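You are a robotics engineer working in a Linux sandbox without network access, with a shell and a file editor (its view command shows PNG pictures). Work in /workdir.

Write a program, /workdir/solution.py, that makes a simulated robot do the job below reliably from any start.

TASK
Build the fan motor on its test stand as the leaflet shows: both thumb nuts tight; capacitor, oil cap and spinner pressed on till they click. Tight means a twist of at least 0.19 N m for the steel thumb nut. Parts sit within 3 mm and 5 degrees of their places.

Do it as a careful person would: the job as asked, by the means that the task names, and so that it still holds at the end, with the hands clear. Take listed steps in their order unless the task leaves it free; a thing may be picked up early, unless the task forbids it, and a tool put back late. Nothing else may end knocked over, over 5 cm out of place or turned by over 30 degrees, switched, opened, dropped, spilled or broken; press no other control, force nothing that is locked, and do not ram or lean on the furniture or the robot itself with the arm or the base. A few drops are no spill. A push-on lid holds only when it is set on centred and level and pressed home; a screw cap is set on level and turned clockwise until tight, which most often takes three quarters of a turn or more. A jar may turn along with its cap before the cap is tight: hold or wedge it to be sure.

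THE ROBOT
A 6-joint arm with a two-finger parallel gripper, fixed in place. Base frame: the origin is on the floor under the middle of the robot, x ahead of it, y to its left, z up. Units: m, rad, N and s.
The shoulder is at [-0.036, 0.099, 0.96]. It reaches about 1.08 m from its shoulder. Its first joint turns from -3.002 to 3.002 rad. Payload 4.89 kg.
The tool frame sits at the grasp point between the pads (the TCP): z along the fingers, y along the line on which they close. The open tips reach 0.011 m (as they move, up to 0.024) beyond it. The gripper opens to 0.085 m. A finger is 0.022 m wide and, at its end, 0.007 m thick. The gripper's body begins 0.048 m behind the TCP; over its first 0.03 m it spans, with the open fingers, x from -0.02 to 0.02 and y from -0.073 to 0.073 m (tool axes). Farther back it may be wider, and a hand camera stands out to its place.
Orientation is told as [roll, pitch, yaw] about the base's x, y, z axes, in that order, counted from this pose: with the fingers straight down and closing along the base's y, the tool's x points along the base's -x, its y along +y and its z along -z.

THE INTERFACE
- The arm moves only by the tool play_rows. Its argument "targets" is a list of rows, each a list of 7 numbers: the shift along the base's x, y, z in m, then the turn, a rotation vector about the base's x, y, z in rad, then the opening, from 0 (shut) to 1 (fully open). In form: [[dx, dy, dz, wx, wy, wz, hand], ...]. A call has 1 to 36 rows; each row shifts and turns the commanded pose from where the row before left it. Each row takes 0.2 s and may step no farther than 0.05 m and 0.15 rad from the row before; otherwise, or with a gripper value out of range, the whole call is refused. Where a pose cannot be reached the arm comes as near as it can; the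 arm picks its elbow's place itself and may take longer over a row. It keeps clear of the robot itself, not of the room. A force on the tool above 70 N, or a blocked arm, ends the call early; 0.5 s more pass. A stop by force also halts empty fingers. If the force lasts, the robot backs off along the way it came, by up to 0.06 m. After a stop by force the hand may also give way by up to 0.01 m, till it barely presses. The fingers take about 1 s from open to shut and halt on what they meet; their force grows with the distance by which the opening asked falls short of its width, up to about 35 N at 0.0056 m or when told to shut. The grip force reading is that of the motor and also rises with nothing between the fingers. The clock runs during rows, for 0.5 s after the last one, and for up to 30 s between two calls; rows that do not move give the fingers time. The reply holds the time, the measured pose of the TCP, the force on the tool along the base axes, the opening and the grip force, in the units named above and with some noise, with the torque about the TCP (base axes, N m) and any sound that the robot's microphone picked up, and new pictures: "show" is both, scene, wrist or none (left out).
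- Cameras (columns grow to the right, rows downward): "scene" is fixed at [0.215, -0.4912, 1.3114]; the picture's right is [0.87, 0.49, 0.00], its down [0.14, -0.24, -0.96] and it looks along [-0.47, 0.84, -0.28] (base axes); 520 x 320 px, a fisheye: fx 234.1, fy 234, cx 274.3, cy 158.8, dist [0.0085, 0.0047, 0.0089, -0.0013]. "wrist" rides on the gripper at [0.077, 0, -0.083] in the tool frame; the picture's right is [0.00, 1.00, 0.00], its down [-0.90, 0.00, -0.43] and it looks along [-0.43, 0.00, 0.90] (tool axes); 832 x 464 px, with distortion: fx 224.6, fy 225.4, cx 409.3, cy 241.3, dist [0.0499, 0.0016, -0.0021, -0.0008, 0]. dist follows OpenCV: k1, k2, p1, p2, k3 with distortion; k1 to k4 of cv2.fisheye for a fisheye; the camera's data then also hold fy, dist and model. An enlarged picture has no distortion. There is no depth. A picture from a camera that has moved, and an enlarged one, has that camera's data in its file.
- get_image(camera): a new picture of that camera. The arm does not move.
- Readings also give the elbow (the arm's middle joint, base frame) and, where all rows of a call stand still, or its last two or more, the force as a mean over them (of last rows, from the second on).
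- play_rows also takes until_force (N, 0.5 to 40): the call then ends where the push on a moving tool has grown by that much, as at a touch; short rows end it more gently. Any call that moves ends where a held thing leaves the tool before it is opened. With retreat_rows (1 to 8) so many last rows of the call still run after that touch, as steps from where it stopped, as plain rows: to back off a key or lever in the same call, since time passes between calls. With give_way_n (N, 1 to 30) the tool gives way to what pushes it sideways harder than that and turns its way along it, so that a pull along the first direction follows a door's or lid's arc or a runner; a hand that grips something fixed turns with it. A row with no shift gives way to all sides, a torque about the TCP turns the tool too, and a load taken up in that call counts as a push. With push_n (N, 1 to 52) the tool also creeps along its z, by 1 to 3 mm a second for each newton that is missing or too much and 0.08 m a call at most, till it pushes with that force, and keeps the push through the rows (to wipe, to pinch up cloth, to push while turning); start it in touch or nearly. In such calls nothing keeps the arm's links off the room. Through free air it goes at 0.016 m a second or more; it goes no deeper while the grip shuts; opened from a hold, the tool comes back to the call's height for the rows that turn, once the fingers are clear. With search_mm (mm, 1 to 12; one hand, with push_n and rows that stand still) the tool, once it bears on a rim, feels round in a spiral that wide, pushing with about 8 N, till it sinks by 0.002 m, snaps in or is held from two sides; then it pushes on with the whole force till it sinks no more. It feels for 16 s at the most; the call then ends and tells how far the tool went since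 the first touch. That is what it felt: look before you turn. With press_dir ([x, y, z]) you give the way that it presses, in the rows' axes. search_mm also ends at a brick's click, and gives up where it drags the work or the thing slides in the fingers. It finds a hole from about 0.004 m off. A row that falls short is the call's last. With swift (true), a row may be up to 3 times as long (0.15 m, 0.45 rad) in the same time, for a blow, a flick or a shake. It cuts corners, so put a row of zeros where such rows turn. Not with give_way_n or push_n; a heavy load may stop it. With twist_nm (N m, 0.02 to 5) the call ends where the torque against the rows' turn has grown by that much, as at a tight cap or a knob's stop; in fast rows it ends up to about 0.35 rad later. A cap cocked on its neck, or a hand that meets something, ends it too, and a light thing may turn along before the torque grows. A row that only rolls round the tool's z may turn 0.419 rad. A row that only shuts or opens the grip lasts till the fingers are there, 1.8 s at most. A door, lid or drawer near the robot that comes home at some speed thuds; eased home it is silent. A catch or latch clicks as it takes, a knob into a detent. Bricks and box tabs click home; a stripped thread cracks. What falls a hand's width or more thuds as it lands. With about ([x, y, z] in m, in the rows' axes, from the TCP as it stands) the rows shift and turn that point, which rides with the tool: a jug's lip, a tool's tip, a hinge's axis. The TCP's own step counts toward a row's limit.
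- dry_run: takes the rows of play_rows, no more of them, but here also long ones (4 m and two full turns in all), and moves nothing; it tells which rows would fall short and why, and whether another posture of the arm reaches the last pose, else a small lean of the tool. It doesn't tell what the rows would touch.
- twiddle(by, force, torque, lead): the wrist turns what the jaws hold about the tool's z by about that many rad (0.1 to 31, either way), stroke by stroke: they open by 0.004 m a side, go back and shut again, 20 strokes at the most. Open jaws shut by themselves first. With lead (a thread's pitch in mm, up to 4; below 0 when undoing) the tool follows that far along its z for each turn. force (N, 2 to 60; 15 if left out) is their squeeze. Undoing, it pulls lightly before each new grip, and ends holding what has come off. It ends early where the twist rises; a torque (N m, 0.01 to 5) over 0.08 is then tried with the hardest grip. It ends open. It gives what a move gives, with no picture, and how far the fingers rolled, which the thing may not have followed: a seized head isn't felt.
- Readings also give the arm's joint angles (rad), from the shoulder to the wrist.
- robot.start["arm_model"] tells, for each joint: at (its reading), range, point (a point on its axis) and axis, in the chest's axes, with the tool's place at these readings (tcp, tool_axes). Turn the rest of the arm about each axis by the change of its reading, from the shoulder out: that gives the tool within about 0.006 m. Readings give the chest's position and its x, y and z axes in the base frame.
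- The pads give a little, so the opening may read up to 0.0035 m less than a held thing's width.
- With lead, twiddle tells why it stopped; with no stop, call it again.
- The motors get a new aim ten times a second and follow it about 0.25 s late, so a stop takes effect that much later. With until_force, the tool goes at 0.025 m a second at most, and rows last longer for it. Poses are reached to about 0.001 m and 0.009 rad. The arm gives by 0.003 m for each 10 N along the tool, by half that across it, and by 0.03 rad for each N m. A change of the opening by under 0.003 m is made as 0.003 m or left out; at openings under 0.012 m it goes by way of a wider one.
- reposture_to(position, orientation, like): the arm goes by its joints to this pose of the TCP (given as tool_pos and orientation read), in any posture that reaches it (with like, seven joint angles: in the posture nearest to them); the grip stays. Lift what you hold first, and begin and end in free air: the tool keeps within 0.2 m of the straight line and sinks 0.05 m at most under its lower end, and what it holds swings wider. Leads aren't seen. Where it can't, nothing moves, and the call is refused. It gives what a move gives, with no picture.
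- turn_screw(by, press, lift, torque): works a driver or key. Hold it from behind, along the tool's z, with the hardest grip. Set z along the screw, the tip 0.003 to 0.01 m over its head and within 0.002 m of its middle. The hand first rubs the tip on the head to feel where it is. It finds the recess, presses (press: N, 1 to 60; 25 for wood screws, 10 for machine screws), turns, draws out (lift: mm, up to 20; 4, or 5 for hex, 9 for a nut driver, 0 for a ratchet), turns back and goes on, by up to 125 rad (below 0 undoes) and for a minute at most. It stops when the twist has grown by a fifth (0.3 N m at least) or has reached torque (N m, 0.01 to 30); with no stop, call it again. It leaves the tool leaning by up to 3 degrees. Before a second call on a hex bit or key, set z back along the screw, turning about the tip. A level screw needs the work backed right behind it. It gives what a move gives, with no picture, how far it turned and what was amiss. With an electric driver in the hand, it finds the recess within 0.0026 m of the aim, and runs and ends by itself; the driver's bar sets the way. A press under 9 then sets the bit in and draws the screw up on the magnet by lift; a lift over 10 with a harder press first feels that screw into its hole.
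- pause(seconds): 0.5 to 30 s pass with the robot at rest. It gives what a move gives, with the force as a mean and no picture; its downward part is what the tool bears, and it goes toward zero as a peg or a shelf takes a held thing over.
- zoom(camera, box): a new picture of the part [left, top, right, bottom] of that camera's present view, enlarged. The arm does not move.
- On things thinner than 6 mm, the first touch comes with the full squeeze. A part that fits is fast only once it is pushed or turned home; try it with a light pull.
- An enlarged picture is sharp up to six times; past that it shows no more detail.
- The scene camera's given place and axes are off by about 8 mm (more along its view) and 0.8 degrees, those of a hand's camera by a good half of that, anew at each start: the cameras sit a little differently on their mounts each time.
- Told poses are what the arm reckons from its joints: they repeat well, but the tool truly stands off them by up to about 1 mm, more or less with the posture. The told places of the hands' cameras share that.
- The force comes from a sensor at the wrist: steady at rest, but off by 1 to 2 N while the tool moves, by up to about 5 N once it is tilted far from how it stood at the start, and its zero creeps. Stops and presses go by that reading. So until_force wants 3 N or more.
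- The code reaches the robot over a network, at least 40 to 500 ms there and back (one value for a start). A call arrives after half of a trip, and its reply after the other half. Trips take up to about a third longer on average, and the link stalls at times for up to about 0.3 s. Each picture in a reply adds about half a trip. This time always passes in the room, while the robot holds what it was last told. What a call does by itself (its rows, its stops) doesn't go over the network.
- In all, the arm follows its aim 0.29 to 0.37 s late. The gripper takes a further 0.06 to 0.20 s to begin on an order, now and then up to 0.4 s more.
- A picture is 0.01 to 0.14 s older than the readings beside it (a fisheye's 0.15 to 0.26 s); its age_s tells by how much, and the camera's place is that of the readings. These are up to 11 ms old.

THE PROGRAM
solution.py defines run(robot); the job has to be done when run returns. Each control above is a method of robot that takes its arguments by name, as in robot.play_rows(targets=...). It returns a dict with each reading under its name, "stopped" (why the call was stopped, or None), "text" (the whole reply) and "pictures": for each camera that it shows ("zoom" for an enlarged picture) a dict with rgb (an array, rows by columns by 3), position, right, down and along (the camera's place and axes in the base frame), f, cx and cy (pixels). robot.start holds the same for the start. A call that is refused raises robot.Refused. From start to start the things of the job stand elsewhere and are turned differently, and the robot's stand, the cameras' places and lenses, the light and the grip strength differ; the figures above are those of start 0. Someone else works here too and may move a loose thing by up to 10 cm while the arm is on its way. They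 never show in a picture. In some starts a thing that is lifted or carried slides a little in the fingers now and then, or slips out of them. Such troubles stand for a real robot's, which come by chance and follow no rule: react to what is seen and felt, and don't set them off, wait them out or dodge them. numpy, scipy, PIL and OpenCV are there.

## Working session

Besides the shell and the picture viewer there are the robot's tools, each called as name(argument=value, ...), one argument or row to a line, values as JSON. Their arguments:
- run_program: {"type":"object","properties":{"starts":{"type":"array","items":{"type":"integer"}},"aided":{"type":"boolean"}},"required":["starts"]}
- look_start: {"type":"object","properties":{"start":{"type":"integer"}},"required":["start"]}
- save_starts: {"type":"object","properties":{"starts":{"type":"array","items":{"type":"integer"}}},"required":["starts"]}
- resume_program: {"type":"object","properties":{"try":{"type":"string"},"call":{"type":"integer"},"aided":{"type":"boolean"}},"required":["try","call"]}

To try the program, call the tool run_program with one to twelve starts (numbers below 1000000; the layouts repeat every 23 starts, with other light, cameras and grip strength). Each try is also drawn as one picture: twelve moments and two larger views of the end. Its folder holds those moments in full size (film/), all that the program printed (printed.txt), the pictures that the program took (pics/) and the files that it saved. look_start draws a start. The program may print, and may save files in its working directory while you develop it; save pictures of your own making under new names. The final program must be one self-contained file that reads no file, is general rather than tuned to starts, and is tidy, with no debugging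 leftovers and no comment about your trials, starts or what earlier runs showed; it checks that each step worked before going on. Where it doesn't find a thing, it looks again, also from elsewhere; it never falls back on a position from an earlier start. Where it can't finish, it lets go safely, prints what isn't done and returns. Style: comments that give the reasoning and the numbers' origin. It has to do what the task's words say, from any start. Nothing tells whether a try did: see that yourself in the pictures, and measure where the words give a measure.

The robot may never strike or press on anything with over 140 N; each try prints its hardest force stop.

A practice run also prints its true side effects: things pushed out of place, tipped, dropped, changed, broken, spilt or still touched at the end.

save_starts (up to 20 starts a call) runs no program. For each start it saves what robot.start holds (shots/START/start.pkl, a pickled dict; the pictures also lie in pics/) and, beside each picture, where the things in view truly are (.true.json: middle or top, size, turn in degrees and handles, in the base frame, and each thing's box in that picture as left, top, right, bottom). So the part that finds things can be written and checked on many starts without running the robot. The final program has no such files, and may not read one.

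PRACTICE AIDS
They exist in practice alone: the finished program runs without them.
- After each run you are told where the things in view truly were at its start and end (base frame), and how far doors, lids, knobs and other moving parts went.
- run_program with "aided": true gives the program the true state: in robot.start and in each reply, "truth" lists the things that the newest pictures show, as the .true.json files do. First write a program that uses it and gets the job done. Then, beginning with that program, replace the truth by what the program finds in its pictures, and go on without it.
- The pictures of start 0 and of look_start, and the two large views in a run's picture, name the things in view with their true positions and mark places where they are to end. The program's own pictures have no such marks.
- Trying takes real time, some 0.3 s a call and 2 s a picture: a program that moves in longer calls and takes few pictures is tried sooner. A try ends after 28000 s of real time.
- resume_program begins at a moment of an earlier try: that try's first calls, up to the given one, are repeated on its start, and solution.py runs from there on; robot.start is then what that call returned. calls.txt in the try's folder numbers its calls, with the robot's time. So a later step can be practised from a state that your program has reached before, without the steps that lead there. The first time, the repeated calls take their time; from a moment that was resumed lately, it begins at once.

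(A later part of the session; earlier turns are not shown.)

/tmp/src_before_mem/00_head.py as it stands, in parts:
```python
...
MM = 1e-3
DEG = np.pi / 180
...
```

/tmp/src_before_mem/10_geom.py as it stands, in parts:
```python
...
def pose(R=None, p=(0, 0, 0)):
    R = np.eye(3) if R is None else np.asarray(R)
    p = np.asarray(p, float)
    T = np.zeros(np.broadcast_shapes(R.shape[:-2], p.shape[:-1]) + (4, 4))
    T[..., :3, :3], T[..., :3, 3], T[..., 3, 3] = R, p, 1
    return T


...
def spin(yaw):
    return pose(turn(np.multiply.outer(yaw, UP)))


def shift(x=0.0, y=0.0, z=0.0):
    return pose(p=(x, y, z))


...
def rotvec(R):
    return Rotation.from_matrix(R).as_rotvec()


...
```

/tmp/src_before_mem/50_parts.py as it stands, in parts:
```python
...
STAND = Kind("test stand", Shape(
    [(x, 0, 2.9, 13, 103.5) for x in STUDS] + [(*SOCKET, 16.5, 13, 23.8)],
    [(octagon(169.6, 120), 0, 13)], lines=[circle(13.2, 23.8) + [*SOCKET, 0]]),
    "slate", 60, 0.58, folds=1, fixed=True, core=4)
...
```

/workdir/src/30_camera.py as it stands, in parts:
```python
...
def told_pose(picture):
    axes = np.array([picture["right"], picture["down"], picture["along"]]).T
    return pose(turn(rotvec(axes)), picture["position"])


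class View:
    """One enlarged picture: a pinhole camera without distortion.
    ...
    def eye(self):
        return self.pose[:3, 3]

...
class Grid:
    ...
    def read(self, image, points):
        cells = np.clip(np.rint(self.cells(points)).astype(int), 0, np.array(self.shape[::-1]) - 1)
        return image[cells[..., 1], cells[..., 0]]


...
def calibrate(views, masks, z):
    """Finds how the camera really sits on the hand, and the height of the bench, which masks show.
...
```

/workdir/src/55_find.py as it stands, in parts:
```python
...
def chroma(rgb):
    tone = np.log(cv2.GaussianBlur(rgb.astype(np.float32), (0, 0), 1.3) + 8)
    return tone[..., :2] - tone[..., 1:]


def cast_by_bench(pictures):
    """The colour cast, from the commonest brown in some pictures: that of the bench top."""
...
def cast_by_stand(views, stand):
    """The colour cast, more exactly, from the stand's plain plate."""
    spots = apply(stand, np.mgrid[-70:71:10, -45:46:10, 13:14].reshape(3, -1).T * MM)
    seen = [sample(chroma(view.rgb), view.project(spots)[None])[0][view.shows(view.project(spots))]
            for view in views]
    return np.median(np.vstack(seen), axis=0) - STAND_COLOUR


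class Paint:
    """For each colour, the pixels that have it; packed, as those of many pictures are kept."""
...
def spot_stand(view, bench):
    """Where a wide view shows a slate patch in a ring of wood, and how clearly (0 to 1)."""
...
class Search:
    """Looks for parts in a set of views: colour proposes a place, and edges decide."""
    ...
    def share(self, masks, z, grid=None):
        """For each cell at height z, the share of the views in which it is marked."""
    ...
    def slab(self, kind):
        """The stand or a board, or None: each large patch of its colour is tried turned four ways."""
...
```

```bash
cd /workdir && cat src/80_workplace.py; cat src/30_camera.py
```

```text
# -------------------------------------------------------------- the workplace

def aimed(axes, point, distance, pitch, side=0.0):
    """The tool pose with these axes whose camera sees a point so far off, and so far from the
    tool's z toward the fingers and sideways."""
    return pose(axes, point - axes @ (distance * unit([-np.tan(pitch), np.tan(side), 1]) + CAMERA[:3, 3]))


class Workplace:
    """What is where on the bench, as the hand camera shows it, and the ways over it."""

    def __init__(self, robot):
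        self.robot, self.arm = robot, Arm(robot)
        self.kin = self.arm.kin
        self.lens = robot.start["pictures"]["wrist"]
        self.mount_error, self.biases = np.eye(4), []
        # A first guess for a bench of the usual height; the calibration measures it.
        self.bench = self.kin.base[2] - 0.2
        self.things = []
        self.cast = self.ground = self.stand = self.mapped = None

    def others(self, thing):
        return [other for other in self.things if other is not thing]

    def loose(self, kind=None):
        return [t for t in self.things if not (t.fitted or t.kind.fixed) and kind in (None, t.kind)]

    def terrain(self, without=None):
        state = [thing.pose.tobytes() for thing in self.others(without)]
        if self.mapped is None or self.mapped[0] != state:
            self.mapped = state, Terrain(self.kin, self.ground, self.others(without))
        return self.mapped[1]

    def route(self, goal, load=(), without=None):
        """Three legs to a pose: up, across and down, as low as hand and load can go. A part that
        slips from the fingers then has no long fall."""
        def column(T, top):
            rises = np.linspace(0, top - T[2, 3], int((top - T[2, 3]) / 0.025) + 2)
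            return self.kin.drawn_in(pose(p=np.outer(rises, UP)) @ T, min(0.006, self.kin.solve(T)[1]))

        terrain, here = self.terrain(without), self.arm.tool
        lots = [(np.vstack([ANY_HAND.lots[2][0], ANY_HAND.fingers.cover(10 * MM), *load]), 2)]
        for top in max(here[2, 3], goal[2, 3]) + np.arange(0, 0.3, 0.015):
            up, down = column(here, top), column(goal, top)[::-1]
            across = np.vstack([up[-1:], self.kin.between(up[-1], down[0], 0.015, 0.06)])
            if (terrain.room(shift(z=-0.006) @ across, lots) == 4).all():
                break
        return [leg[1:] if np.ptp(leg, axis=0).max() > 0.1 * MM else [] for leg in (up, [up[-1], down[0]], down)]

    def travel(self, goal, opening=FULL_OPENING):
        """Takes the empty hand to a pose in free air. The fingers move once they are clear."""
        arm = self.arm
        for _ in range(3):
            up, across, down = self.route(goal)
            if arm.follow(*up):
                if opening != arm.opening:
                    arm.grip(opening)
                if arm.follow(*across) and arm.follow(*down):
                    return
        raise Mishap("the arm stopped on its way: " + arm.reading["stopped"])

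    def snap(self, point, radius):
        """An enlarged picture of a ball."""
        lens, size = self.lens, np.array(self.lens["rgb"].shape[1::-1])
        due = self.arm.tool @ CAMERA
        q = at(inv(due), point)
        flat = q[:2] / q[2]
        middle = flat * (1 + lens["dist"][0] * flat @ flat) * lens["f"] + (lens["cx"], lens["cy"])
        half = size * np.clip(lens["f"] * radius / q[2] / size[1], 1 / 12, 0.48)
        middle = np.clip(middle, half, size - half)
        reply = self.robot.zoom(camera="wrist", box=[float(v) for v in (*(middle - half), *(middle + half))])
        picture, gap = reply["pictures"]["zoom"], round(self.arm.width / MM)
        # The camera's told pose is the steadier one, but it stands off the tool's by about 1 mm
        # and 2 mrad in the base frame. The mean over all pictures takes that out.
        told = told_pose(picture)
        self.biases.append([(told - due)[:3, 3], rotvec((told @ inv(due))[:3, :3])])
        offset, skew = np.mean(self.biases, 0)
        told = pose(turn(-skew) @ told[:3, :3], told[:3, 3] - offset)
        return View(picture, told, self.mount_error, [(hand_of(gap, gap).fingers, told @ inv(CAMERA))])

    def look(self, point, radius, distance, count=2, target=None):
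        """Views of a ball from as different sides as reach, room and clear sight allow."""
        azimuth = self.kin.azimuth(point)
        poses = np.array([aimed(tool_axes(azimuth + yaw * DEG, lean * DEG, azimuth), point, distance + more,
                                pitch * DEG, side * DEG)
                          for yaw in (-70, -35, 0, 35, 70) for lean in (0, 15, 30) for more in (0, 0.07)
                          for pitch in (-4, 11) for side in (-28, 0, 28)])
        sights = (poses @ CAMERA)[:, :3, 3] - point
        cost = self.terrain().rate(shift(z=-0.015) @ poses, ANY_HAND.lots, 0.03)
        cost += 15 * np.linalg.norm(sights, axis=1) + np.linalg.norm(poses[:, :3, 3] - self.arm.tool[:3, 3], axis=1)
        if target is not None:
            # Only what stands well beside the target counts as being in the way.
            lines = point + unit(sights)[:, None] * np.arange(0.015, 0.2, 0.003)[:, None]
            terrain = self.terrain(target)
            cost += 0.4 * np.minimum((terrain.limits[1][terrain.index(lines)] > lines[..., 2]).sum(1), 8)
        if not np.isfinite(cost).any():
            raise Mishap("the camera cannot be brought to look there")
        spread = 7 * np.minimum(angle(sights[:, None], sights), 45 * DEG)
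        chosen = list(np.unravel_index((cost[:, None] + cost - spread).argmin(), spread.shape))
        while len(chosen) < count:
            chosen.append((cost - 2 * spread[chosen].min(0)).argmin())
        views = []
        while chosen:
            chosen.sort(key=lambda k: -np.linalg.norm(poses[k] - self.arm.tool))
            self.travel(poses[chosen.pop()])
            views.append(self.snap(point, radius))
        return views

    def spot(self, radius, azimuth):
        return self.kin.base * [1, 1, 0] + radius * heading(azimuth) + self.bench * UP

    def overlook(self, T, point, radius):
        """A view from a pose that is higher than anything on the bench."""
        if self.ground:
            self.travel(self.kin.drawn_in(T))
        else:
            self.arm.follow(self.kin.drawn_in(T))
        return self.snap(point, radius)

    def face_stand(self):
        """The azimuth of the stand, from wide views to either side of where the arm starts."""
        first, best = self.kin.azimuth(self.arm.tool[:3, 3]), (0, None)
        for azimuth in first + np.array([0, -35, 35, -70, 70]) * DEG:
            T = pose(tool_axes(azimuth, 10 * DEG), self.spot(0.56, azimuth) + 0.39 * UP)
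            view = self.overlook(T, at(T @ CAMERA, UP), 0.92)
            best = max(best, spot_stand(view, self.bench), key=lambda found: found[0])
            if best[0] > 0.45:
                break
        if best[0] < 0.2:
            raise Mishap("the test stand is nowhere to be seen")
        return self.kin.azimuth(best[1])

    def sweep(self, azimuth, span=35 * DEG, outward=0.0):
        """Views along three arcs, which cover all of the bench that the arm reaches."""
        views = []
        for radius, lean, pitch, distance, count, way in (
                (0.6, 0, 3, 0.37, 5, 1), (0.745, 4, 7, 0.38, 6, -1), (0.89, 17, 10, 0.41, 7, 1)):
            for a in azimuth + way * np.linspace(-span, span, count):
                point = self.spot(radius + outward, a)
                T = aimed(tool_axes(a, lean * DEG), point, distance, pitch * DEG)
                views.append(self.overlook(T, point, 0.42 * distance))
        return views

    def calibration_views(self, point, azimuth):
        """Views of one place with the hand turned and leant every way."""
        poses = [aimed(tool_axes(azimuth + yaw * DEG, lean * DEG, azimuth + toward * DEG),
                       point, 0.33 if lean > 0 else 0.31, 5 * DEG) for yaw, lean, toward in (
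            (100, 0, 0), (55, 35, 55), (0, -15, 0), (0, 35, 0), (-55, 35, -55), (-100, 0, 0))]
        return [self.overlook(T, point, 0.135) for T in poses]

    def survey(self):
        """Calibrates the camera and finds stand, boards and kit; if need be, anew from other places."""
        for aside in np.array([0, 6, -6]) * DEG:
            with suppress(Mishap):
                azimuth = self.face_stand() + aside
                views = self.sweep(azimuth) + self.calibration_views(self.spot(0.71, azimuth), azimuth)
                cast = cast_by_bench([view.rgb for view in views])
                mount_error, bench = calibrate(views, [Paint(v.rgb, cast)["bench"] for v in views], self.bench)
                self.stand = Search(views, bench, cast).slab(STAND)
                if self.stand:
                    break
        else:
            raise Trouble("the test stand was not found")
        self.mount_error, self.bench, self.cast = mount_error, bench, cast_by_stand(views, self.stand.pose)
        search = Search(views, self.bench, self.cast, [self.stand])
        search.complete([(board, 1) for board in BOARDS])
        search.complete(KIT)
        self.things, self.ground = search.known, Ground(self.kin, search, self.stand.centre)

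    def take_stock(self):
        """Looks closer at doubtful parts, and for missing ones: the hand must keep clear of them
        long before their turn. What is not found now is sought again then."""
        for thing in self.loose():
            if thing.support < thing.kind.clear and not self.confirm(thing):
                self.things.remove(thing)
        for kind, count in KIT:
            for _ in range(count - len(self.loose(kind))):
                with suppress(Trouble):
                    self.seek(kind)

    def quest(self, views, kind, thing=None, stray=0.17):
        return Quest(views, self.cast, self.terrain(thing), self.others(thing), kind, stray)

    def seek(self, kind, near=None):
        """Looks for a part that is not where it was: round about, then over all the bench.
        A doubtful find counts only if there is no better."""
        azimuth, finds = self.kin.azimuth(self.stand.centre), []
        for views_of, stray in ((lambda: self.look(near * [1, 1, 0] + self.bench * UP, 0.17, 0.34, 4), 0.3),
                                (lambda: self.sweep(azimuth), 0.25),
                                (lambda: self.sweep(azimuth, 48 * DEG, -0.04), 0.5))[near is None:]:
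            for thing in self.quest(views_of(), kind, stray=stray).candidates():
                self.things.append(thing)
                if self.confirm(thing):
                    if thing.support > 0.8 * kind.clear:
                        return thing
                    finds.append(thing)
                self.things.remove(thing)
        if not finds:
            raise Trouble(f"no {kind.name} was found")
        self.things.append(max(finds, key=lambda thing: thing.support))
        return self.things[-1]

    def close_views(self, thing, count):
        shape = thing.kind.shape
        return self.look(at(thing.pose, shape.middle), shape.radius + 0.022, 0.19 + shape.radius / 2, count, thing)

    def confirm(self, thing):
        """Measures a loose part from close by; tells whether it is still there."""
        kind = thing.kind
        views = self.close_views(thing, 3 if kind.vague > 5 * DEG else 2)
        search = self.quest(views, kind, thing)
        found = search.recognise(kind, thing.centre, [], [thing.pose])
        if found is None or found.support < kind.clear:
            found = search.recognise(kind, thing.centre, np.vstack(kind.tilts), [thing.pose])
        if found:
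            thing.pose, thing.support = found.pose, found.support
        return found is not None

    def track(self, thing):
        """A loose part as it lies now, wherever it has got to."""
        if thing in self.things and self.confirm(thing):
            return thing
        self.things = self.others(thing)
        return self.seek(thing.kind, thing.centre)

    def fit_stand(self, views):
        T, support = fit_edges(STAND.shape, self.stand.pose, views, 3 * MM, FLAT,
                               screens(self.stand.centre, 0.1, self.others(self.stand)))
        # The fan's blades are no screens, yet they hide some two fifths of the stand's edges.
        under_fan = any(t.kind is FAN and np.linalg.norm((t.centre - T[:3, 3])[:2]) < 0.05 for t in self.things)
        return T, support / (0.6 if under_fan else 1)

    def move_stand(self, T):
        """The stand is not fixed to the bench; all that is fitted goes with it."""
        for thing in self.things:
            if thing.fitted:
                thing.pose = T @ inv(self.stand.pose) @ thing.pose
        self.stand.pose = T

    def inspect(self, height=0.0):
        """Views of the motor about a height; they tell anew where the stand is, and the end of the shaft."""
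        for _ in range(3):
            views = self.look(at(self.stand.pose, np.clip(height, 0.06, 0.095) * UP), 0.1, 0.25)
            T, support = self.fit_stand(views)
            if support > 0.7 * STAND.clear:
                break
            found = Search(self.look(self.stand.centre, 0.21, 0.42, 4), self.bench, self.cast).slab(STAND)
            self.move_stand((found or self.stand).pose)
        else:
            raise Trouble("the test stand cannot be made out")
        self.move_stand(T)
        for rotor in (t for t in self.things if t.fitted and t.kind is ROTOR):
            rotor.pose = self.fit_rotor(views, rotor).pose
        return views

    def fit_rotor(self, views, rotor):
        """Until the upper bearing is in, the rotor leans in the lower one by up to 4 degrees."""
        pivot = at(self.stand.pose @ ROTOR_STEP.place, 0.01 * UP)
        hiding, fits = screens(pivot, 0.1, self.others(rotor)), []
        for lean in (0 * UP, *(2.4 * DEG * heading(np.arange(6) * np.pi / 3))):
            T = pose(turn(lean), pivot) @ shift(z=-0.01)
            play = play_of(ROTOR.shape, T, pivot, np.diag([0.4, 0.4, 2]) * MM, 3 * DEG * np.eye(3)[:2])
            fits.append(Thing(ROTOR, *fit_edges(ROTOR.shape, T, views, 3 * MM, play, hiding)))
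        return max(fits, key=lambda fit: fit.support)


# ---------------------------------------------------------------- the camera

def told_pose(picture):
    axes = np.array([picture["right"], picture["down"], picture["along"]]).T
    return pose(turn(rotvec(axes)), picture["position"])


class View:
    """One enlarged picture: a pinhole camera without distortion.

    told is the camera's pose if it sat on the hand as it should. screens are (shape, pose)
    pairs that stand before this view alone: the fingers.
    """

    def __init__(self, picture, told, mount_error, screens=()):
        self.rgb, self.f, self.screens = picture["rgb"], picture["f"], screens
        self.centre = np.array([picture["cx"], picture["cy"]])
        self.size = np.array(self.rgb.shape[1::-1])
        self.told, self.pose = told, told @ mount_error

    @property
    def eye(self):
        return self.pose[:3, 3]

    @property
    @lru_cache(maxsize=8)    # each takes 5 MB, and few fits use more views than that
    def tone(self):
        """The smoothed picture on a near-logarithmic scale: edges count alike in shade and light."""
        return np.log(cv2.GaussianBlur(self.rgb.astype(np.float32), (0, 0), 0.9) + 40)

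    def project(self, points):
        q = (points - self.eye) @ self.pose[:3, :3]
        return q[..., :2] / np.maximum(q[..., 2:], 1e-3) * self.f + self.centre

    def shows(self, pixels, margin=2):
        return ((pixels > margin) & (pixels < self.size - 1 - margin)).all(-1)

    def ray(self, pixels):
        flat = (np.asarray(pixels, float) - self.centre) / self.f
        return unit(np.concatenate([flat, np.ones_like(flat[..., :1])], -1) @ self.pose[:3, :3].T)

    def on_level(self, pixels, z):
        ray = self.ray(pixels)
        return self.eye + ray * ((z - self.eye[2]) / ray[..., 2])[..., None]

    def scale(self, point):
        """Pixels per metre at a point."""
        return self.f / ((point - self.eye) @ self.pose[:3, 2])

    def from_above(self, image, grid, z, border=0):
        """An image of this view laid out on a grid at height z."""
        lens = np.array([[self.f, 0, self.centre[0]], [0, self.f, self.centre[1]], [0, 0, 1]])
        plane = np.diag([grid.cell, grid.cell, 0.0])
        plane[:, 2] = np.r_[grid.origin, z] - self.eye
        return cv2.warpPerspective(image, lens @ self.pose[:3, :3].T @ plane, grid.shape[::-1],
                                   flags=cv2.INTER_LINEAR | cv2.WARP_INVERSE_MAP,
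                                   borderValue=(border,) * 4)

    def footprint(self, z):
        return self.on_level(np.array([[0, 0], [1, 0], [1, 1], [0, 1]]) * self.size, z)[:, :2]


class Grid:
    """Square cells over a level rectangle; rows run along y."""

    def __init__(self, low, high, cell):
        self.origin, self.cell = np.array(low[:2], float), cell
        self.shape = tuple(int(n) for n in np.ceil((np.array(high[:2]) - self.origin) / cell)[::-1])

    def cells(self, points):
        return (np.asarray(points)[..., :2] - self.origin) / self.cell

    def points(self, cells, z):
        flat = self.origin + np.asarray(cells) * self.cell
        return np.concatenate([flat, np.full_like(flat[..., :1], z)], -1)

    def window(self, points):
        """The part of the grid round some points, and its slices in the whole."""
        low, high = (np.clip(v, 0, self.shape[::-1]).astype(int) for v in (
            self.cells(points).min(0) - 1, self.cells(points).max(0) + 2))
        part = Grid(self.points(low, 0), self.points(high - 0.5, 0), self.cell)
        return part, (slice(low[1], high[1]), slice(low[0], high[0]))

    def read(self, image, points):
        cells = np.clip(np.rint(self.cells(points)).astype(int), 0, np.array(self.shape[::-1]) - 1)
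        return image[cells[..., 1], cells[..., 0]]


def sample(image, pixels):
    """Bilinear samples at an (m, n, 2) array of pixels."""
    return cv2.remap(image, pixels.astype(np.float32), None, cv2.INTER_LINEAR,
                     borderMode=cv2.BORDER_REPLICATE)


def peak_offset(before, peak, after):
    return 0.5 * (before - after) / np.minimum(before - 2 * peak + after, -1e-9)


def match_bench(views, masks, z, radius, most):
    """Pairs of pixels that show the same mark on the bench top, found in views laid flat:
    within a radius of each other, and at most so many for each two views."""
    half, cell = 13, 0.6 * MM
    reach = int(radius / cell)
    flats = []
    for view, mask in zip(views, masks):
        middle = view.on_level(view.size / 2, z)
        grid = Grid(np.round(middle / cell) * cell - 450 * cell, middle + 450 * cell, cell)
        grey = view.from_above(view.tone.mean(2), grid, z)
        # Marks on parts and boards are bolder than the wood's, but they lie at other heights.
        bare = cv2.blur(np.float32(view.from_above(mask, grid, z)), (2 * half + 7,) * 2) > 0.85
        valid = cv2.erode(np.uint8(grey > 3.6), np.ones((2 * half + 15,) * 2), borderValue=0) & bare
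        grey = np.clip(cv2.GaussianBlur(grey, (0, 0), 1.3) - cv2.GaussianBlur(grey, (0, 0), 5), -0.04, 0.04)
        corners = cv2.goodFeaturesToTrack(grey, 260, 0.001, 16, mask=valid, blockSize=9)
        flats.append((grid, np.pad(np.int8(grey / 0.04 * 127), half + reach), valid,
                      np.zeros((0, 2), int) if corners is None else corners[:, 0].astype(int)))
    pairs = []
    for i, (grid, grey, _, corners) in enumerate(flats):
        for j, (other_grid, other, valid, _) in enumerate(flats[:i]):
            points = grid.points(corners, z)
            shared = other_grid.read(valid, points) > 0
            found = []
            for (x, y), point in list(zip(corners[shared] + reach, points[shared]))[:most]:
                u, v = np.rint(other_grid.cells(point)).astype(int)
                size = 2 * half + 1
                fit = cv2.matchTemplate(np.float32(other[v:v + size + 2 * reach, u:u + size + 2 * reach]),
                                        np.float32(grey[y:y + size, x:x + size]), cv2.TM_CCOEFF_NORMED)
                _, best, _, (a, b) = cv2.minMaxLoc(fit)
                if best > 0.72 and 0 < min(a, b) and max(a, b) < 2 * reach:
                    fine = [peak_offset(*fit[b, a - 1:a + 2]), peak_offset(*fit[b - 1:b + 2, a])]
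                    found.append((point, other_grid.points(np.add([u + a, v + b], fine) - reach, z)))
            if len(found) >= 4:
                here, there = np.array(found).transpose(1, 0, 2)
                pairs.append((i, j, views[i].project(here), views[j].project(there)))
    return pairs


def calibrate(views, masks, z):
    """Finds how the camera really sits on the hand, and the height of the bench, which masks show.

    Marks on the bench top must fall together from all views. Each view may also be off
    a little by itself, since the arm's own reckoning varies with its posture.
    """
    x = np.zeros(7 + 6 * len(views))
    x[6] = z
    slack = np.r_[[8 * MM] * 3, [0.015] * 3, 0.05, ([0.15 * MM] * 3 + [0.0004] * 3) * len(views)]

    def small_move(v):
        return pose(turn(v[3:6]), v[:3])

    def landing(k, pixels):
        view = views[k]
        points, ray = view.on_level(pixels, x[6]), view.ray(pixels)
        slope = ray[:, :2] / ray[:, 2:]
        axes = view.pose[:3, :3].T
        moves = np.concatenate([np.broadcast_to(axes, (len(ray), 3, 3)),
                                np.cross(axes, (points - view.eye)[:, None])], 1)
        J = np.zeros((len(ray), 2, len(x)))
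        J[..., :6] = np.swapaxes(moves[..., :2] - moves[..., 2:] * slope[:, None], 1, 2)
        J[..., 6], J[..., 7 + 6 * k:13 + 6 * k] = slope, J[..., :6]
        return points[:, :2], J

    for radius, most, tolerances in ((24, 16, (8, 5, 3, 2, 1.5, 1)), (3, 40, (0.7, 0.4, 0.25, 0.2))):
        pairs = match_bench(views, masks, x[6], radius * MM, most)
        if len(pairs) < 10:
            raise Mishap("the bench top shows too few marks to calibrate the camera")
        for tolerance in tolerances:
            H, g = np.diag(slack ** -2.0), -(x - z * (np.arange(len(x)) == 6)) / slack ** 2
            for i, j, here, there in pairs:
                (a, Ja), (b, Jb) = landing(i, here), landing(j, there)
                miss = np.linalg.norm(a - b, axis=1) / (tolerance * MM)
                w = np.repeat(1 / (1 + miss ** 2) ** 2, 2) / (1.5 * tolerance * MM) ** 2
                J = (Ja - Jb).reshape(-1, len(x))
                H += (J.T * w) @ J
                g += (J.T * w) @ (b - a).ravel()
            x += np.linalg.solve(H, g)
            for k, view in enumerate(views):
                view.pose = view.told @ small_move(x) @ small_move(x[7 + 6 * k:])
    return small_move(x), x[6]
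```

```bash
cd /workdir && cat runs/032_start1017/pics/004_zoom.json 2>/dev/null || cat runs/032_start1017/pics/005_zoom.json; ls runs/032_start1017/pics/*zoom.png | wc -l; cat > dev/t60.py <<'E'
"""survey from the pictures of an untraced run"""
import sys,glob,json
import numpy as np
for f in sorted(glob.glob('/workdir/src/*.py')): exec(compile(open(f).read(),f,'exec'))
def load(d):
    out=[]
    for f in sorted(glob.glob(f'/workdir/runs/{d}/pics/*_zoom.png'),key=lambda f:int(f.split('/')[-1].split('_')[0])):
        out.append(f)
    return out
def view_of(f):
    j=json.load(open(f[:-4]+'.json')); j['rgb']=cv2.imread(f)[...,::-1].copy()
    return View(j,told_pose(j),np.eye(4))
E
cat > dev/t61.py <<'E'
exec(open('/workdir/dev/t60.py').read())
fs=load(sys.argv[1])
ims=[cv2.resize(cv2.imread(f),(208,116),interpolation=cv2.INTER_AREA) for f in fs[:48]]
while len(ims)%6: ims.append(ims[0]*0)
cv2.imwrite('/tmp/m.png',np.vstack([np.hstack(ims[i:i+6]) for i in range(0,len(ims),6)]))
for f in fs[:5]:
    print(f, spot_stand(view_of(f),0.76))
E
export OMP_NUM_THREADS=1 OPENBLAS_NUM_THREADS=1; python3 dev/t61.py 032_start1017
```

```text
{"position": [0.628, 0.1265, 1.1298], "right": [-0.2193, 0.9757, 0.0019], "down": [0.8836, 0.1978, 0.4243], "along": [0.4136, 0.0948, -0.9054], "f": 526.3, "cx": 417.2, "cy": 438.5, "age_s": 0.049}79
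/workdir/runs/032_start1017/pics/002_zoom.png (0.9203090667724609, array([0.51224861, 0.49578125, 0.76      ]))
/workdir/runs/032_start1017/pics/005_zoom.png (-0.0, array([ 0.05036465, -0.46854724,  0.76      ]))
/workdir/runs/032_start1017/pics/007_zoom.png (-0.0, array([-0.01706482, -0.29724051,  0.76      ]))
/workdir/runs/032_start1017/pics/009_zoom.png (-0.0, array([-0.13189618, -0.15363409,  0.76      ]))
/workdir/runs/032_start1017/pics/012_zoom.png (0.4121599793434143, array([0.47891367, 0.51320903, 0.76      ]))
```

View /tmp/m.png

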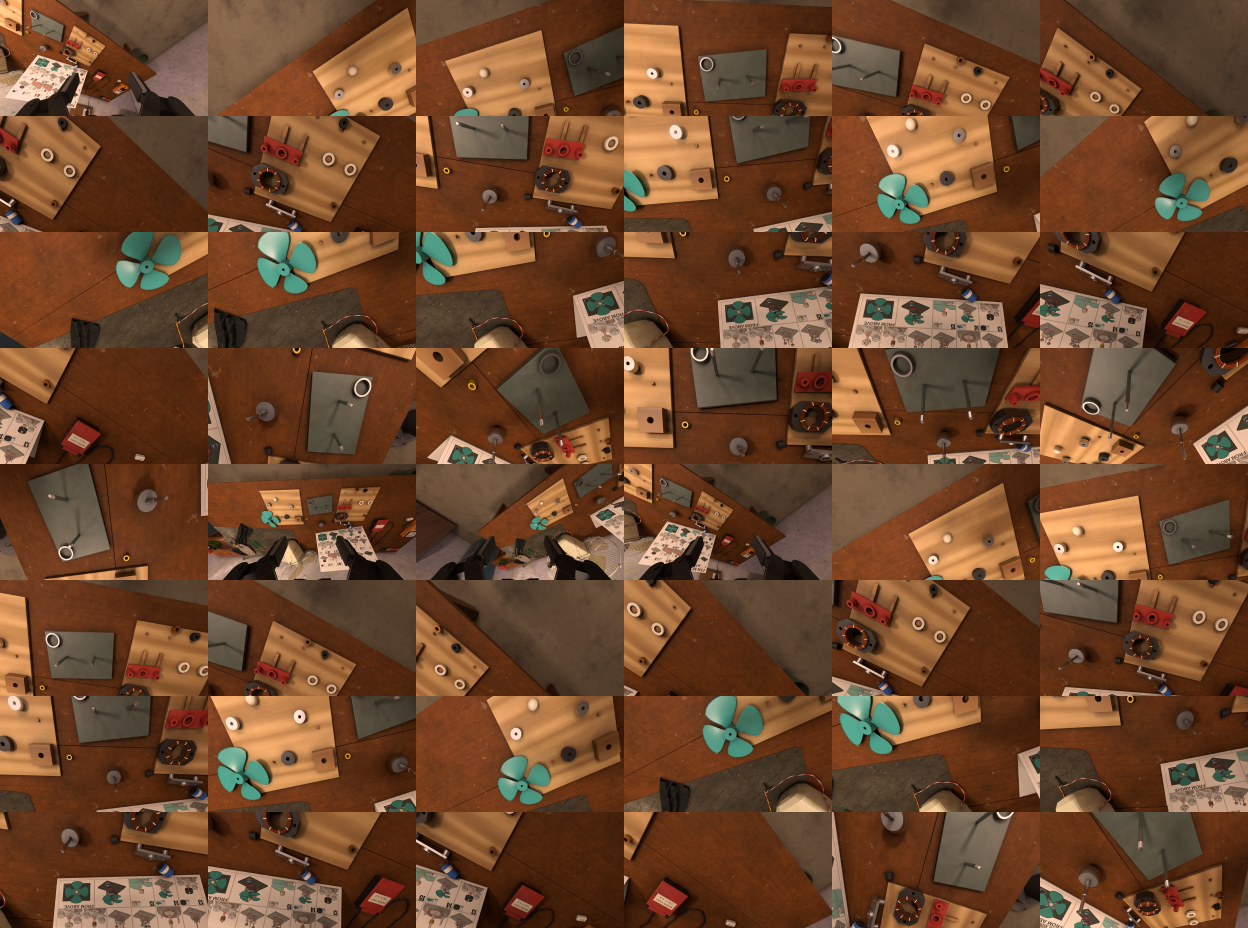

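```bash
cd /workdir && cat > dev/t62.py <<'E'
exec(open('/workdir/dev/t60.py').read())
fs=load(sys.argv[1])
views=[view_of(f) for f in fs[1:25]]
cast=cast_by_bench([v.rgb for v in views]); print('cast by bench',cast, 'first',cast_by_bench([view_of(fs[0]).rgb]))
try:
    me,bench=calibrate(views,[Paint(v.rgb,cast)['bench'] for v in views],0.76); print(me[:3,3]/MM,rotvec(me[:3,:3])*1e3,bench)
except Mishap as e: print(e); bench=.76
T=shift(0.486,0.491,bench)@spin(-38*DEG)
print('cast by stand',cast_by_stand(views,T))
s=Search(views,bench,cast); t=s.slab(STAND); print(t and (t.pose[:3,3],t.support))
s2=Search(views,bench,cast_by_stand(views,T)); t=s2.slab(STAND); print(t and (t.pose[:3,3],t.support))
a=s.share([s.paint[v]['slate'] for v in views],bench+.01); b=s2.share([s2.paint[v]['slate'] for v in views],bench+.01)
col=np.vstack([chroma(v.rgb)[::4,::4].reshape(-1,2) for v in views])
H=np.histogram2d(col[:,1],col[:,0],300,[[-.3,1.2],[-.3,1.2]])[0]; H=np.uint8(255*(H/H.max())**.35)
H=cv2.resize(H,(a.shape[0],a.shape[0]))
cv2.imwrite('/tmp/m.png',np.hstack([np.uint8(a*255),np.uint8(b*255),H]))
E
export OMP_NUM_THREADS=1 OPENBLAS_NUM_THREADS=1; python3 dev/t62.py 032_start1017
```

```text
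cast by bench [-0.01136651  0.08029932] first [0.20869908 0.19357521]
[ 0.3335742  -1.62907693  4.8012913 ] [ 7.1215296   3.01894367 10.75962805] 0.7604407414628828
cast by stand [0.23442727 0.2255173 ]
None
(array([0.48561714, 0.4904948 , 0.76046036]), np.float64(0.6906187944971413))
```

View /tmp/m.png

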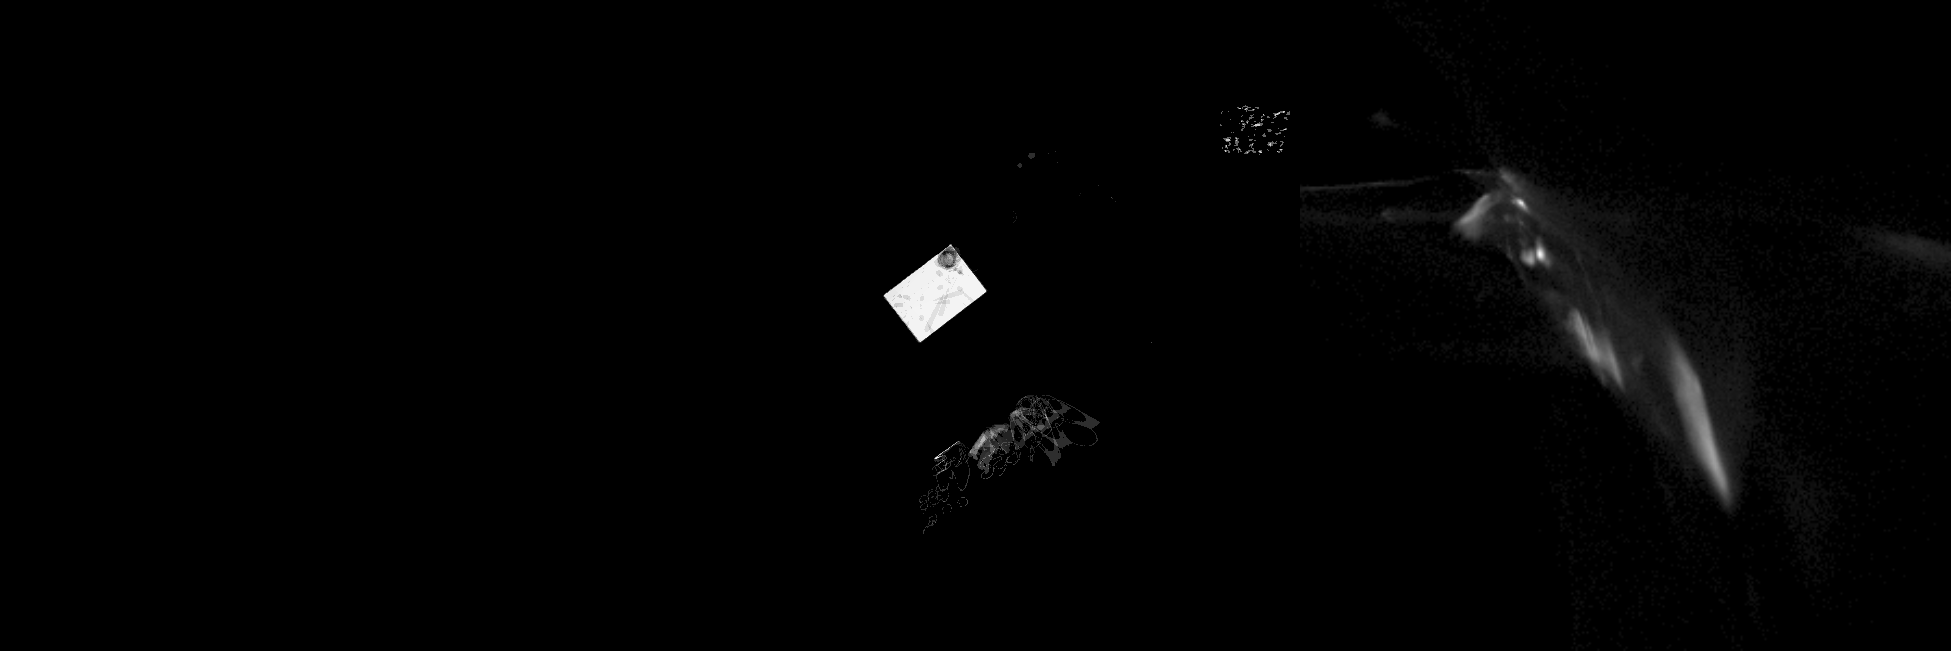

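save_starts(
  starts=[2000,2001,2002,2003,2004,2005,2006,2007,2008,2009,2010,2011,2012,2013,2014,2015,2016,2017,2018,2019],
)

```text
shots/2000: start.pkl, pics/000_scene.true.json, pics/000_wrist.true.json
shots/2001: start.pkl, pics/000_scene.true.json, pics/000_wrist.true.json
shots/2002: start.pkl, pics/000_scene.true.json, pics/000_wrist.true.json
shots/2003: start.pkl, pics/000_scene.true.json, pics/000_wrist.true.json
shots/2004: start.pkl, pics/000_scene.true.json, pics/000_wrist.true.json
shots/2005: start.pkl, pics/000_scene.true.json, pics/000_wrist.true.json
shots/2006: start.pkl, pics/000_scene.true.json, pics/000_wrist.true.json
shots/2007: start.pkl, pics/000_scene.true.json, pics/000_wrist.true.json
shots/2008: start.pkl, pics/000_scene.true.json, pics/000_wrist.true.json
shots/2009: start.pkl, pics/000_scene.true.json, pics/000_wrist.true.json
shots/2010: start.pkl, pics/000_scene.true.json, pics/000_wrist.true.json
shots/2011: start.pkl, pics/000_scene.true.json, pics/000_wrist.true.json
shots/2012: start.pkl, pics/000_scene.true.json, pics/000_wrist.true.json
shots/2013: start.pkl, pics/000_scene.true.json, pics/000_wrist.true.json
shots/2014: start.pkl, pics/000_scene.true.json, pics/000_wrist.true.json
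shots/2015: start.pkl, pics/000_scene.true.json, pics/000_wrist.true.json
shots/2016: start.pkl, pics/000_scene.true.json, pics/000_wrist.true.json
shots/2017: start.pkl, pics/000_scene.true.json, pics/000_wrist.true.json
shots/2018: start.pkl, pics/000_scene.true.json, pics/000_wrist.true.json
shots/2019: start.pkl, pics/000_scene.true.json, pics/000_wrist.true.json
```

```bash
cd /workdir; ls shots | wc -l; ls shots/2000 shots/2000/pics; ls runs | sed 's/_start/ /' | awk '{print $2}' | sort -un | tr '\n' ' '; du -sh runs; df -h /workdir | tail -1; grep -n "cast" src/*.py | grep -v "broadcast"
```

```text
43
shots/2000:
pics
start.pkl

shots/2000/pics:
000_scene.json
000_scene.png
000_scene.true.json
000_wrist.json
000_wrist.png
000_wrist.true.json
0 1 2 3 4 5 6 7 8 9 10 11 12 13 14 15 16 17 18 19 20 21 22 29 32 33 34 35 36 37 39 40 41 43 44 45 56 63 64 66 1000 1001 1002 1003 1004 1005 1006 1007 1008 1009 1010 1011 1012 1013 1014 1015 1016 1017 1018 1019 1020 1021 1022 1023 7.1G	runs
/dev/vda        252G  8.8G   73G  11% /
src/55_find.py:3:# them, and a colour cast only shifts them; they are shifted back until felt is at (0, 0).
src/55_find.py:30:def cast_by_bench(pictures):
src/55_find.py:31:    """The colour cast, from the commonest brown in some pictures: that of the bench top."""
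src/55_find.py:40:def cast_by_stand(views, stand):
src/55_find.py:41:    """The colour cast, more exactly, from the stand's plain plate."""
src/55_find.py:51:    def __init__(self, rgb, cast):
src/55_find.py:52:        a, b = np.moveaxis(chroma(rgb), -1, 0).copy() - np.float32(cast)[:, None, None]
src/55_find.py:125:    paint, middle = Paint(view.rgb, cast_by_bench([view.rgb])), view.on_level(view.size / 2, bench)
src/55_find.py:138:    def __init__(self, views, bench, cast, known=(), stray=0.17):
src/55_find.py:147:        self.paint = {view: Paint(view.rgb, cast) for view in views}
src/55_find.py:308:    def __init__(self, views, cast, terrain, known, kind, stray=0.17):
src/55_find.py:310:        super().__init__(views, terrain.ground.level, cast, known, stray)
src/80_workplace.py:20:        self.cast = self.ground = self.stand = self.mapped = None
src/80_workplace.py:157:                cast = cast_by_bench([view.rgb for view in views])
src/80_workplace.py:158:                mount_error, bench = calibrate(views, [Paint(v.rgb, cast)["bench"] for v in views], self.bench)
src/80_workplace.py:159:                self.stand = Search(views, bench, cast).slab(STAND)
src/80_workplace.py:164:        self.mount_error, self.bench, self.cast = mount_error, bench, cast_by_stand(views, self.stand.pose)
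src/80_workplace.py:165:        search = Search(views, self.bench, self.cast, [self.stand])
src/80_workplace.py:182:        return Quest(views, self.cast, self.terrain(thing), self.others(thing), kind, stray)
src/80_workplace.py:247:            found = Search(self.look(self.stand.centre, 0.21, 0.42, 4), self.bench, self.cast).slab(STAND)
```

```bash
cd /workdir && cat > dev/t63.py <<'E'
exec(open('/workdir/dev/t60.py').read())
import pickle,os
def stand_of(n):
    for c in ('wrist','scene'):
        t=json.load(open(f'/workdir/shots/{n%23}/pics/000_{c}.true.json'))
        t=t if isinstance(t,list) else t.get('things',t)
        for x in t:
            if x['name']=='motor test stand': return x
print(stand_of(5))
E
python3 dev/t63.py; for l in $(seq 0 22); do grep -l "motor test stand" shots/$l/pics/*true.json | wc -l; done | tr '\n' ' '
```

```text
{'name': 'motor test stand', 'centre': [0.486, 0.491, 0.812], 'size': [0.17, 0.12, 0.104], 'yaw': -38.0, 'tilt': 0, 'foot_top_z': [0.76, 0.864], 'box': [508, 68, 643, 202]}
2 2 2 2 2 2 2 2 2 2 2 2 2 2 2 2 2 2 2 2 2 2 2 
```

```bash
cd /workdir && cat >> dev/t63.py <<'E'
data={}
for d in sorted(os.listdir('/workdir/runs'),reverse=True):
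    if '_start' not in d: continue
    try: n=int(d.split('start')[1].split('_')[0])
    except: continue
    if n in data: continue
    fs=load(d)
    if len(fs)<26: continue
    js=[json.load(open(f[:-4]+'.json'))['f'] for f in fs[:8]]
    k=sum(f<300 for f in js)
    if k==0 or js[0]>300: continue
    x=stand_of(n); T=shift(*x['centre'][:2],x['foot_top_z'][0])@spin(x['yaw']*DEG)
    views=[view_of(f) for f in fs[k:k+24]]
    try: true=cast_by_stand(views,T)
    except Exception as e: print(d,e); continue
    old=cast_by_bench([v.rgb for v in views]); oldw=cast_by_bench([view_of(fs[0]).rgb])
    data[n]=dict(true=true,files=fs[:k+24],k=k,T=T)
    print(d,k,'true %.3f %.3f'%tuple(true),'old err %.3f %.3f'%tuple(old-true),'wide err %.3f %.3f'%tuple(oldw-true),'bright',np.median([np.median(v.rgb,axis=(0,1)) for v in views],0),flush=True)
pickle.dump(data,open('/workdir/dev/casts.pkl','wb'))
E
export OMP_NUM_THREADS=1 OPENBLAS_NUM_THREADS=1; python3 dev/t63.py
```

```text
{'name': 'motor test stand', 'centre': [0.486, 0.491, 0.812], 'size': [0.17, 0.12, 0.104], 'yaw': -38.0, 'tilt': 0, 'foot_top_z': [0.76, 0.864], 'box': [508, 68, 643, 202]}
032_start1023 1 true 0.060 0.151 old err 0.003 -0.006 wide err 0.020 0.045 bright [104.5  74.   50.5]
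032_start1022 1 true 0.043 0.077 old err -0.003 0.003 wide err 0.010 0.045 bright [111.    82.    60.25]
032_start1021 1 true 0.087 0.176 old err -0.004 -0.008 wide err 0.005 0.023 bright [103.   76.5  47.5]
032_start1020 1 true 0.028 0.130 old err 0.009 0.022 wide err 0.016 0.047 bright [92. 69. 45.]
032_start1019 1 true 0.030 0.115 old err 0.003 -0.012 wide err 0.002 -0.005 bright [101.  80.  57.]
032_start1018 1 true 0.035 0.078 old err -0.003 0.009 wide err -0.002 0.041 bright [83.5 67.  46. ]
032_start1017 1 true 0.234 0.226 old err -0.246 -0.145 wide err -0.026 -0.032 bright [95.  58.  32.5]
032_start1016 1 true 0.073 0.157 old err 0.013 0.014 wide err 0.017 0.033 bright [70.5 49.5 31. ]
032_start1015 1 true 0.096 0.166 old err -0.003 0.003 wide err 0.005 0.016 bright [89.5 65.  44. ]
032_start1014 1 true 0.009 0.036 old err -0.003 -0.003 wide err 0.010 0.036 bright [103.   80.   59.5]
032_start1013 1 true 0.012 0.102 old err 0.006 0.006 wide err 0.011 0.029 bright [107.5  82.   60.5]
032_start1012 1 true 0.087 0.156 old err -0.001 0.003 wide err 0.004 0.044 bright [128.5  89.5  58. ]
031_start1011 1 true 0.070 0.124 old err -0.001 0.013 wide err 0.001 0.008 bright [89.  61.5 40. ]
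031_start1010 1 true 0.011 0.081 old err -0.002 -0.008 wide err 0.012 0.016 bright [86.5 71.  57. ]
031_start1009 1 true 0.046 0.148 old err 0.004 0.018 wide err 0.016 0.053 bright [74.  56.  34.5]
031_start1008 1 true 0.046 0.127 old err 0.005 -0.011 wide err 0.019 0.037 bright [92.  67.5 46.5]
031_start1007 1 true 0.092 0.193 old err -0.000 0.005 wide err 0.021 0.056 bright [81.  58.  33.5]
031_start1006 1 true 0.057 0.120 old err -0.000 0.023 wide err 0.004 0.029 bright [86. 62. 40.]
031_start1005 1 true 0.025 0.127 old err 0.003 -0.024 wide err 0.009 0.003 bright [108.5  80.5  54.5]
031_start1004 1 true 0.061 0.135 old err -0.005 -0.018 wide err 0.009 0.027 bright [109.5  85.   63. ]
031_start1003 1 true 0.013 0.130 old err 0.005 0.006 wide err 0.010 0.029 bright [108.5  84.   55.5]
031_start1002 1 true 0.092 0.124 old err 0.003 0.024 wide err 0.009 0.041 bright [91.  65.  40.5]
031_start1001 1 true 0.105 0.145 old err -0.011 0.017 wide err 0.000 0.050 bright [101.5  72.   48.5]
031_start1000 1 true 0.087 0.163 old err 0.002 -0.013 wide err 0.007 0.012 bright [111.5  76.   53.5]
029_start66 1 true 0.109 0.185 old err -0.006 0.009 wide err 0.009 0.049 bright [91.5 63.5 37. ]
029_start64 1 true 0.104 0.194 old err -0.003 -0.005 wide err 0.004 0.025 bright [129.5  89.5  56. ]
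029_start63 1 true 0.018 0.079 old err 0.003 0.015 wide err 0.008 0.044 bright [85.5 63.5 43.5]
029_start56 1 true 0.038 -0.028 old err -0.003 -0.001 wide err -0.001 0.008 bright [113.   86.5  75. ]
029_start45 1 true 0.027 0.119 old err 0.004 0.018 wide err 0.007 0.011 bright [91.  67.  44.5]
029_start44 1 true 0.092 0.159 old err -0.009 -0.012 wide err 0.000 0.027 bright [120.5  89.   56.5]
029_start29 1 true 0.079 0.197 old err -0.004 0.013 wide err 0.003 0.044 bright [98.5 72.  42.5]
028_start43 1 true 0.103 0.199 old err -0.001 0.011 wide err 0.008 0.050 bright [85.  59.5 36. ]
028_start41 1 true 0.051 0.128 old err 0.003 -0.012 wide err 0.013 0.010 bright [107.  85.  55.]
028_start40 1 true 0.091 0.139 old err 0.002 0.020 wide err 0.010 0.036 bright [93.5 63.5 40.5]
028_start39 1 true 0.066 0.138 old err 0.003 -0.022 wide err 0.008 0.016 bright [102.5  74.   47.5]
028_start37 1 true 0.052 0.086 old err 0.005 0.007 wide err 0.014 0.039 bright [91.5 66.  47. ]
026_start36 1 true -0.037 0.046 old err 0.002 0.011 wide err 0.000 0.019 bright [85.  70.  47.5]
026_start35 1 true -0.009 0.064 old err -0.016 -0.005 wide err -0.002 0.044 bright [113.   93.5  72.5]
026_start34 1 true 0.041 0.110 old err 0.003 -0.018 wide err 0.005 0.007 bright [134.  100.5  74. ]
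026_start33 1 true 0.066 0.079 old err -0.002 0.015 wide err 0.007 0.026 bright [81.5 60.  44. ]
026_start32 1 true 0.050 0.077 old err 0.000 -0.019 wide err 0.009 0.014 bright [117.5  89.5  60. ]
025_start8 1 true 0.117 0.134 old err 0.003 0.010 wide err 0.010 0.041 bright [116.5  76.   50.5]
025_start7 1 true 0.118 0.176 old err -0.004 -0.009 wide err 0.003 0.028 bright [112.5  79.5  54. ]
025_start6 1 true -0.027 0.005 old err -0.001 -0.002 wide err 0.010 0.030 bright [84.5 70.  54.5]
025_start2 1 true 0.120 0.217 old err -0.009 0.004 wide err -0.008 0.034 bright [115.  79.  47.]
025_start19 1 true 0.073 0.161 old err 0.000 -0.019 wide err 0.014 0.031 bright [110.5  78.   50.5]
024_start5 1 true 0.082 0.133 old err -0.011 0.031 wide err -0.006 0.042 bright [94. 65. 42.]
024_start3 1 true 0.087 0.155 old err -0.003 0.001 wide err 0.001 0.012 bright [102.   74.   48.5]
024_start1 1 true 0.058 0.176 old err 0.004 0.016 wide err 0.002 -0.000 bright [88.5 68.5 45. ]
023_start4 1 true 0.084 0.211 old err 0.002 -0.000 wide err 0.004 0.022 bright [93.5 65.5 37.5]
023_start15 1 true 0.055 0.138 old err -0.004 -0.015 wide err 0.005 0.014 bright [111.5  83.5  62.5]
023_start0 1 true 0.040 0.105 old err -0.003 -0.003 wide err 0.001 0.009 bright [119.   87.5  59. ]
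```

save_starts(
  starts=[2020,2021,2022,2023,2024,2025,2026,2027,2028,2029,2030,2031,2032,2033,2034,2035,2036,2037,2038,2039],
)

```text
shots/2020: start.pkl, pics/000_scene.true.json, pics/000_wrist.true.json
shots/2021: start.pkl, pics/000_scene.true.json, pics/000_wrist.true.json
shots/2022: start.pkl, pics/000_scene.true.json, pics/000_wrist.true.json
shots/2023: start.pkl, pics/000_scene.true.json, pics/000_wrist.true.json
shots/2024: start.pkl, pics/000_scene.true.json, pics/000_wrist.true.json
shots/2025: start.pkl, pics/000_scene.true.json, pics/000_wrist.true.json
shots/2026: start.pkl, pics/000_scene.true.json, pics/000_wrist.true.json
shots/2027: start.pkl, pics/000_scene.true.json, pics/000_wrist.true.json
shots/2028: start.pkl, pics/000_scene.true.json, pics/000_wrist.true.json
shots/2029: start.pkl, pics/000_scene.true.json, pics/000_wrist.true.json
shots/2030: start.pkl, pics/000_scene.true.json, pics/000_wrist.true.json
shots/2031: start.pkl, pics/000_scene.true.json, pics/000_wrist.true.json
shots/2032: start.pkl, pics/000_scene.true.json, pics/000_wrist.true.json
shots/2033: start.pkl, pics/000_scene.true.json, pics/000_wrist.true.json
shots/2034: start.pkl, pics/000_scene.true.json, pics/000_wrist.true.json
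shots/2035: start.pkl, pics/000_scene.true.json, pics/000_wrist.true.json
shots/2036: start.pkl, pics/000_scene.true.json, pics/000_wrist.true.json
shots/2037: start.pkl, pics/000_scene.true.json, pics/000_wrist.true.json
shots/2038: start.pkl, pics/000_scene.true.json, pics/000_wrist.true.json
shots/2039: start.pkl, pics/000_scene.true.json, pics/000_wrist.true.json
```

save_starts(
  starts=[2040,2041,2042,2043,2044,2045,2046,2047,2048,2049,2050,2051,2052,2053,2054,2055,2056,2057,2058,2059],
)

```text
shots/2040: start.pkl, pics/000_scene.true.json, pics/000_wrist.true.json
shots/2041: start.pkl, pics/000_scene.true.json, pics/000_wrist.true.json
shots/2042: start.pkl, pics/000_scene.true.json, pics/000_wrist.true.json
shots/2043: start.pkl, pics/000_scene.true.json, pics/000_wrist.true.json
shots/2044: start.pkl, pics/000_scene.true.json, pics/000_wrist.true.json
shots/2045: start.pkl, pics/000_scene.true.json, pics/000_wrist.true.json
shots/2046: start.pkl, pics/000_scene.true.json, pics/000_wrist.true.json
shots/2047: start.pkl, pics/000_scene.true.json, pics/000_wrist.true.json
shots/2048: start.pkl, pics/000_scene.true.json, pics/000_wrist.true.json
shots/2049: start.pkl, pics/000_scene.true.json, pics/000_wrist.true.json
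shots/2050: start.pkl, pics/000_scene.true.json, pics/000_wrist.true.json
shots/2051: start.pkl, pics/000_scene.true.json, pics/000_wrist.true.json
shots/2052: start.pkl, pics/000_scene.true.json, pics/000_wrist.true.json
shots/2053: start.pkl, pics/000_scene.true.json, pics/000_wrist.true.json
shots/2054: start.pkl, pics/000_scene.true.json, pics/000_wrist.true.json
shots/2055: start.pkl, pics/000_scene.true.json, pics/000_wrist.true.json
shots/2056: start.pkl, pics/000_scene.true.json, pics/000_wrist.true.json
shots/2057: start.pkl, pics/000_scene.true.json, pics/000_wrist.true.json
shots/2058: start.pkl, pics/000_scene.true.json, pics/000_wrist.true.json
shots/2059: start.pkl, pics/000_scene.true.json, pics/000_wrist.true.json
```

save_starts(
  starts=[2060,2061,2062,2063,2064,2065,2066,2067,2068,2069,2070,2071,2072,2073,2074,2075,2076,2077,2078,2079],
)

```text
shots/2060: start.pkl, pics/000_scene.true.json, pics/000_wrist.true.json
shots/2061: start.pkl, pics/000_scene.true.json, pics/000_wrist.true.json
shots/2062: start.pkl, pics/000_scene.true.json, pics/000_wrist.true.json
shots/2063: start.pkl, pics/000_scene.true.json, pics/000_wrist.true.json
shots/2064: start.pkl, pics/000_scene.true.json, pics/000_wrist.true.json
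shots/2065: start.pkl, pics/000_scene.true.json, pics/000_wrist.true.json
shots/2066: start.pkl, pics/000_scene.true.json, pics/000_wrist.true.json
shots/2067: start.pkl, pics/000_scene.true.json, pics/000_wrist.true.json
shots/2068: start.pkl, pics/000_scene.true.json, pics/000_wrist.true.json
shots/2069: start.pkl, pics/000_scene.true.json, pics/000_wrist.true.json
shots/2070: start.pkl, pics/000_scene.true.json, pics/000_wrist.true.json
shots/2071: start.pkl, pics/000_scene.true.json, pics/000_wrist.true.json
shots/2072: start.pkl, pics/000_scene.true.json, pics/000_wrist.true.json
shots/2073: start.pkl, pics/000_scene.true.json, pics/000_wrist.true.json
shots/2074: start.pkl, pics/000_scene.true.json, pics/000_wrist.true.json
shots/2075: start.pkl, pics/000_scene.true.json, pics/000_wrist.true.json
shots/2076: start.pkl, pics/000_scene.true.json, pics/000_wrist.true.json
shots/2077: start.pkl, pics/000_scene.true.json, pics/000_wrist.true.json
shots/2078: start.pkl, pics/000_scene.true.json, pics/000_wrist.true.json
shots/2079: start.pkl, pics/000_scene.true.json, pics/000_wrist.true.json
```

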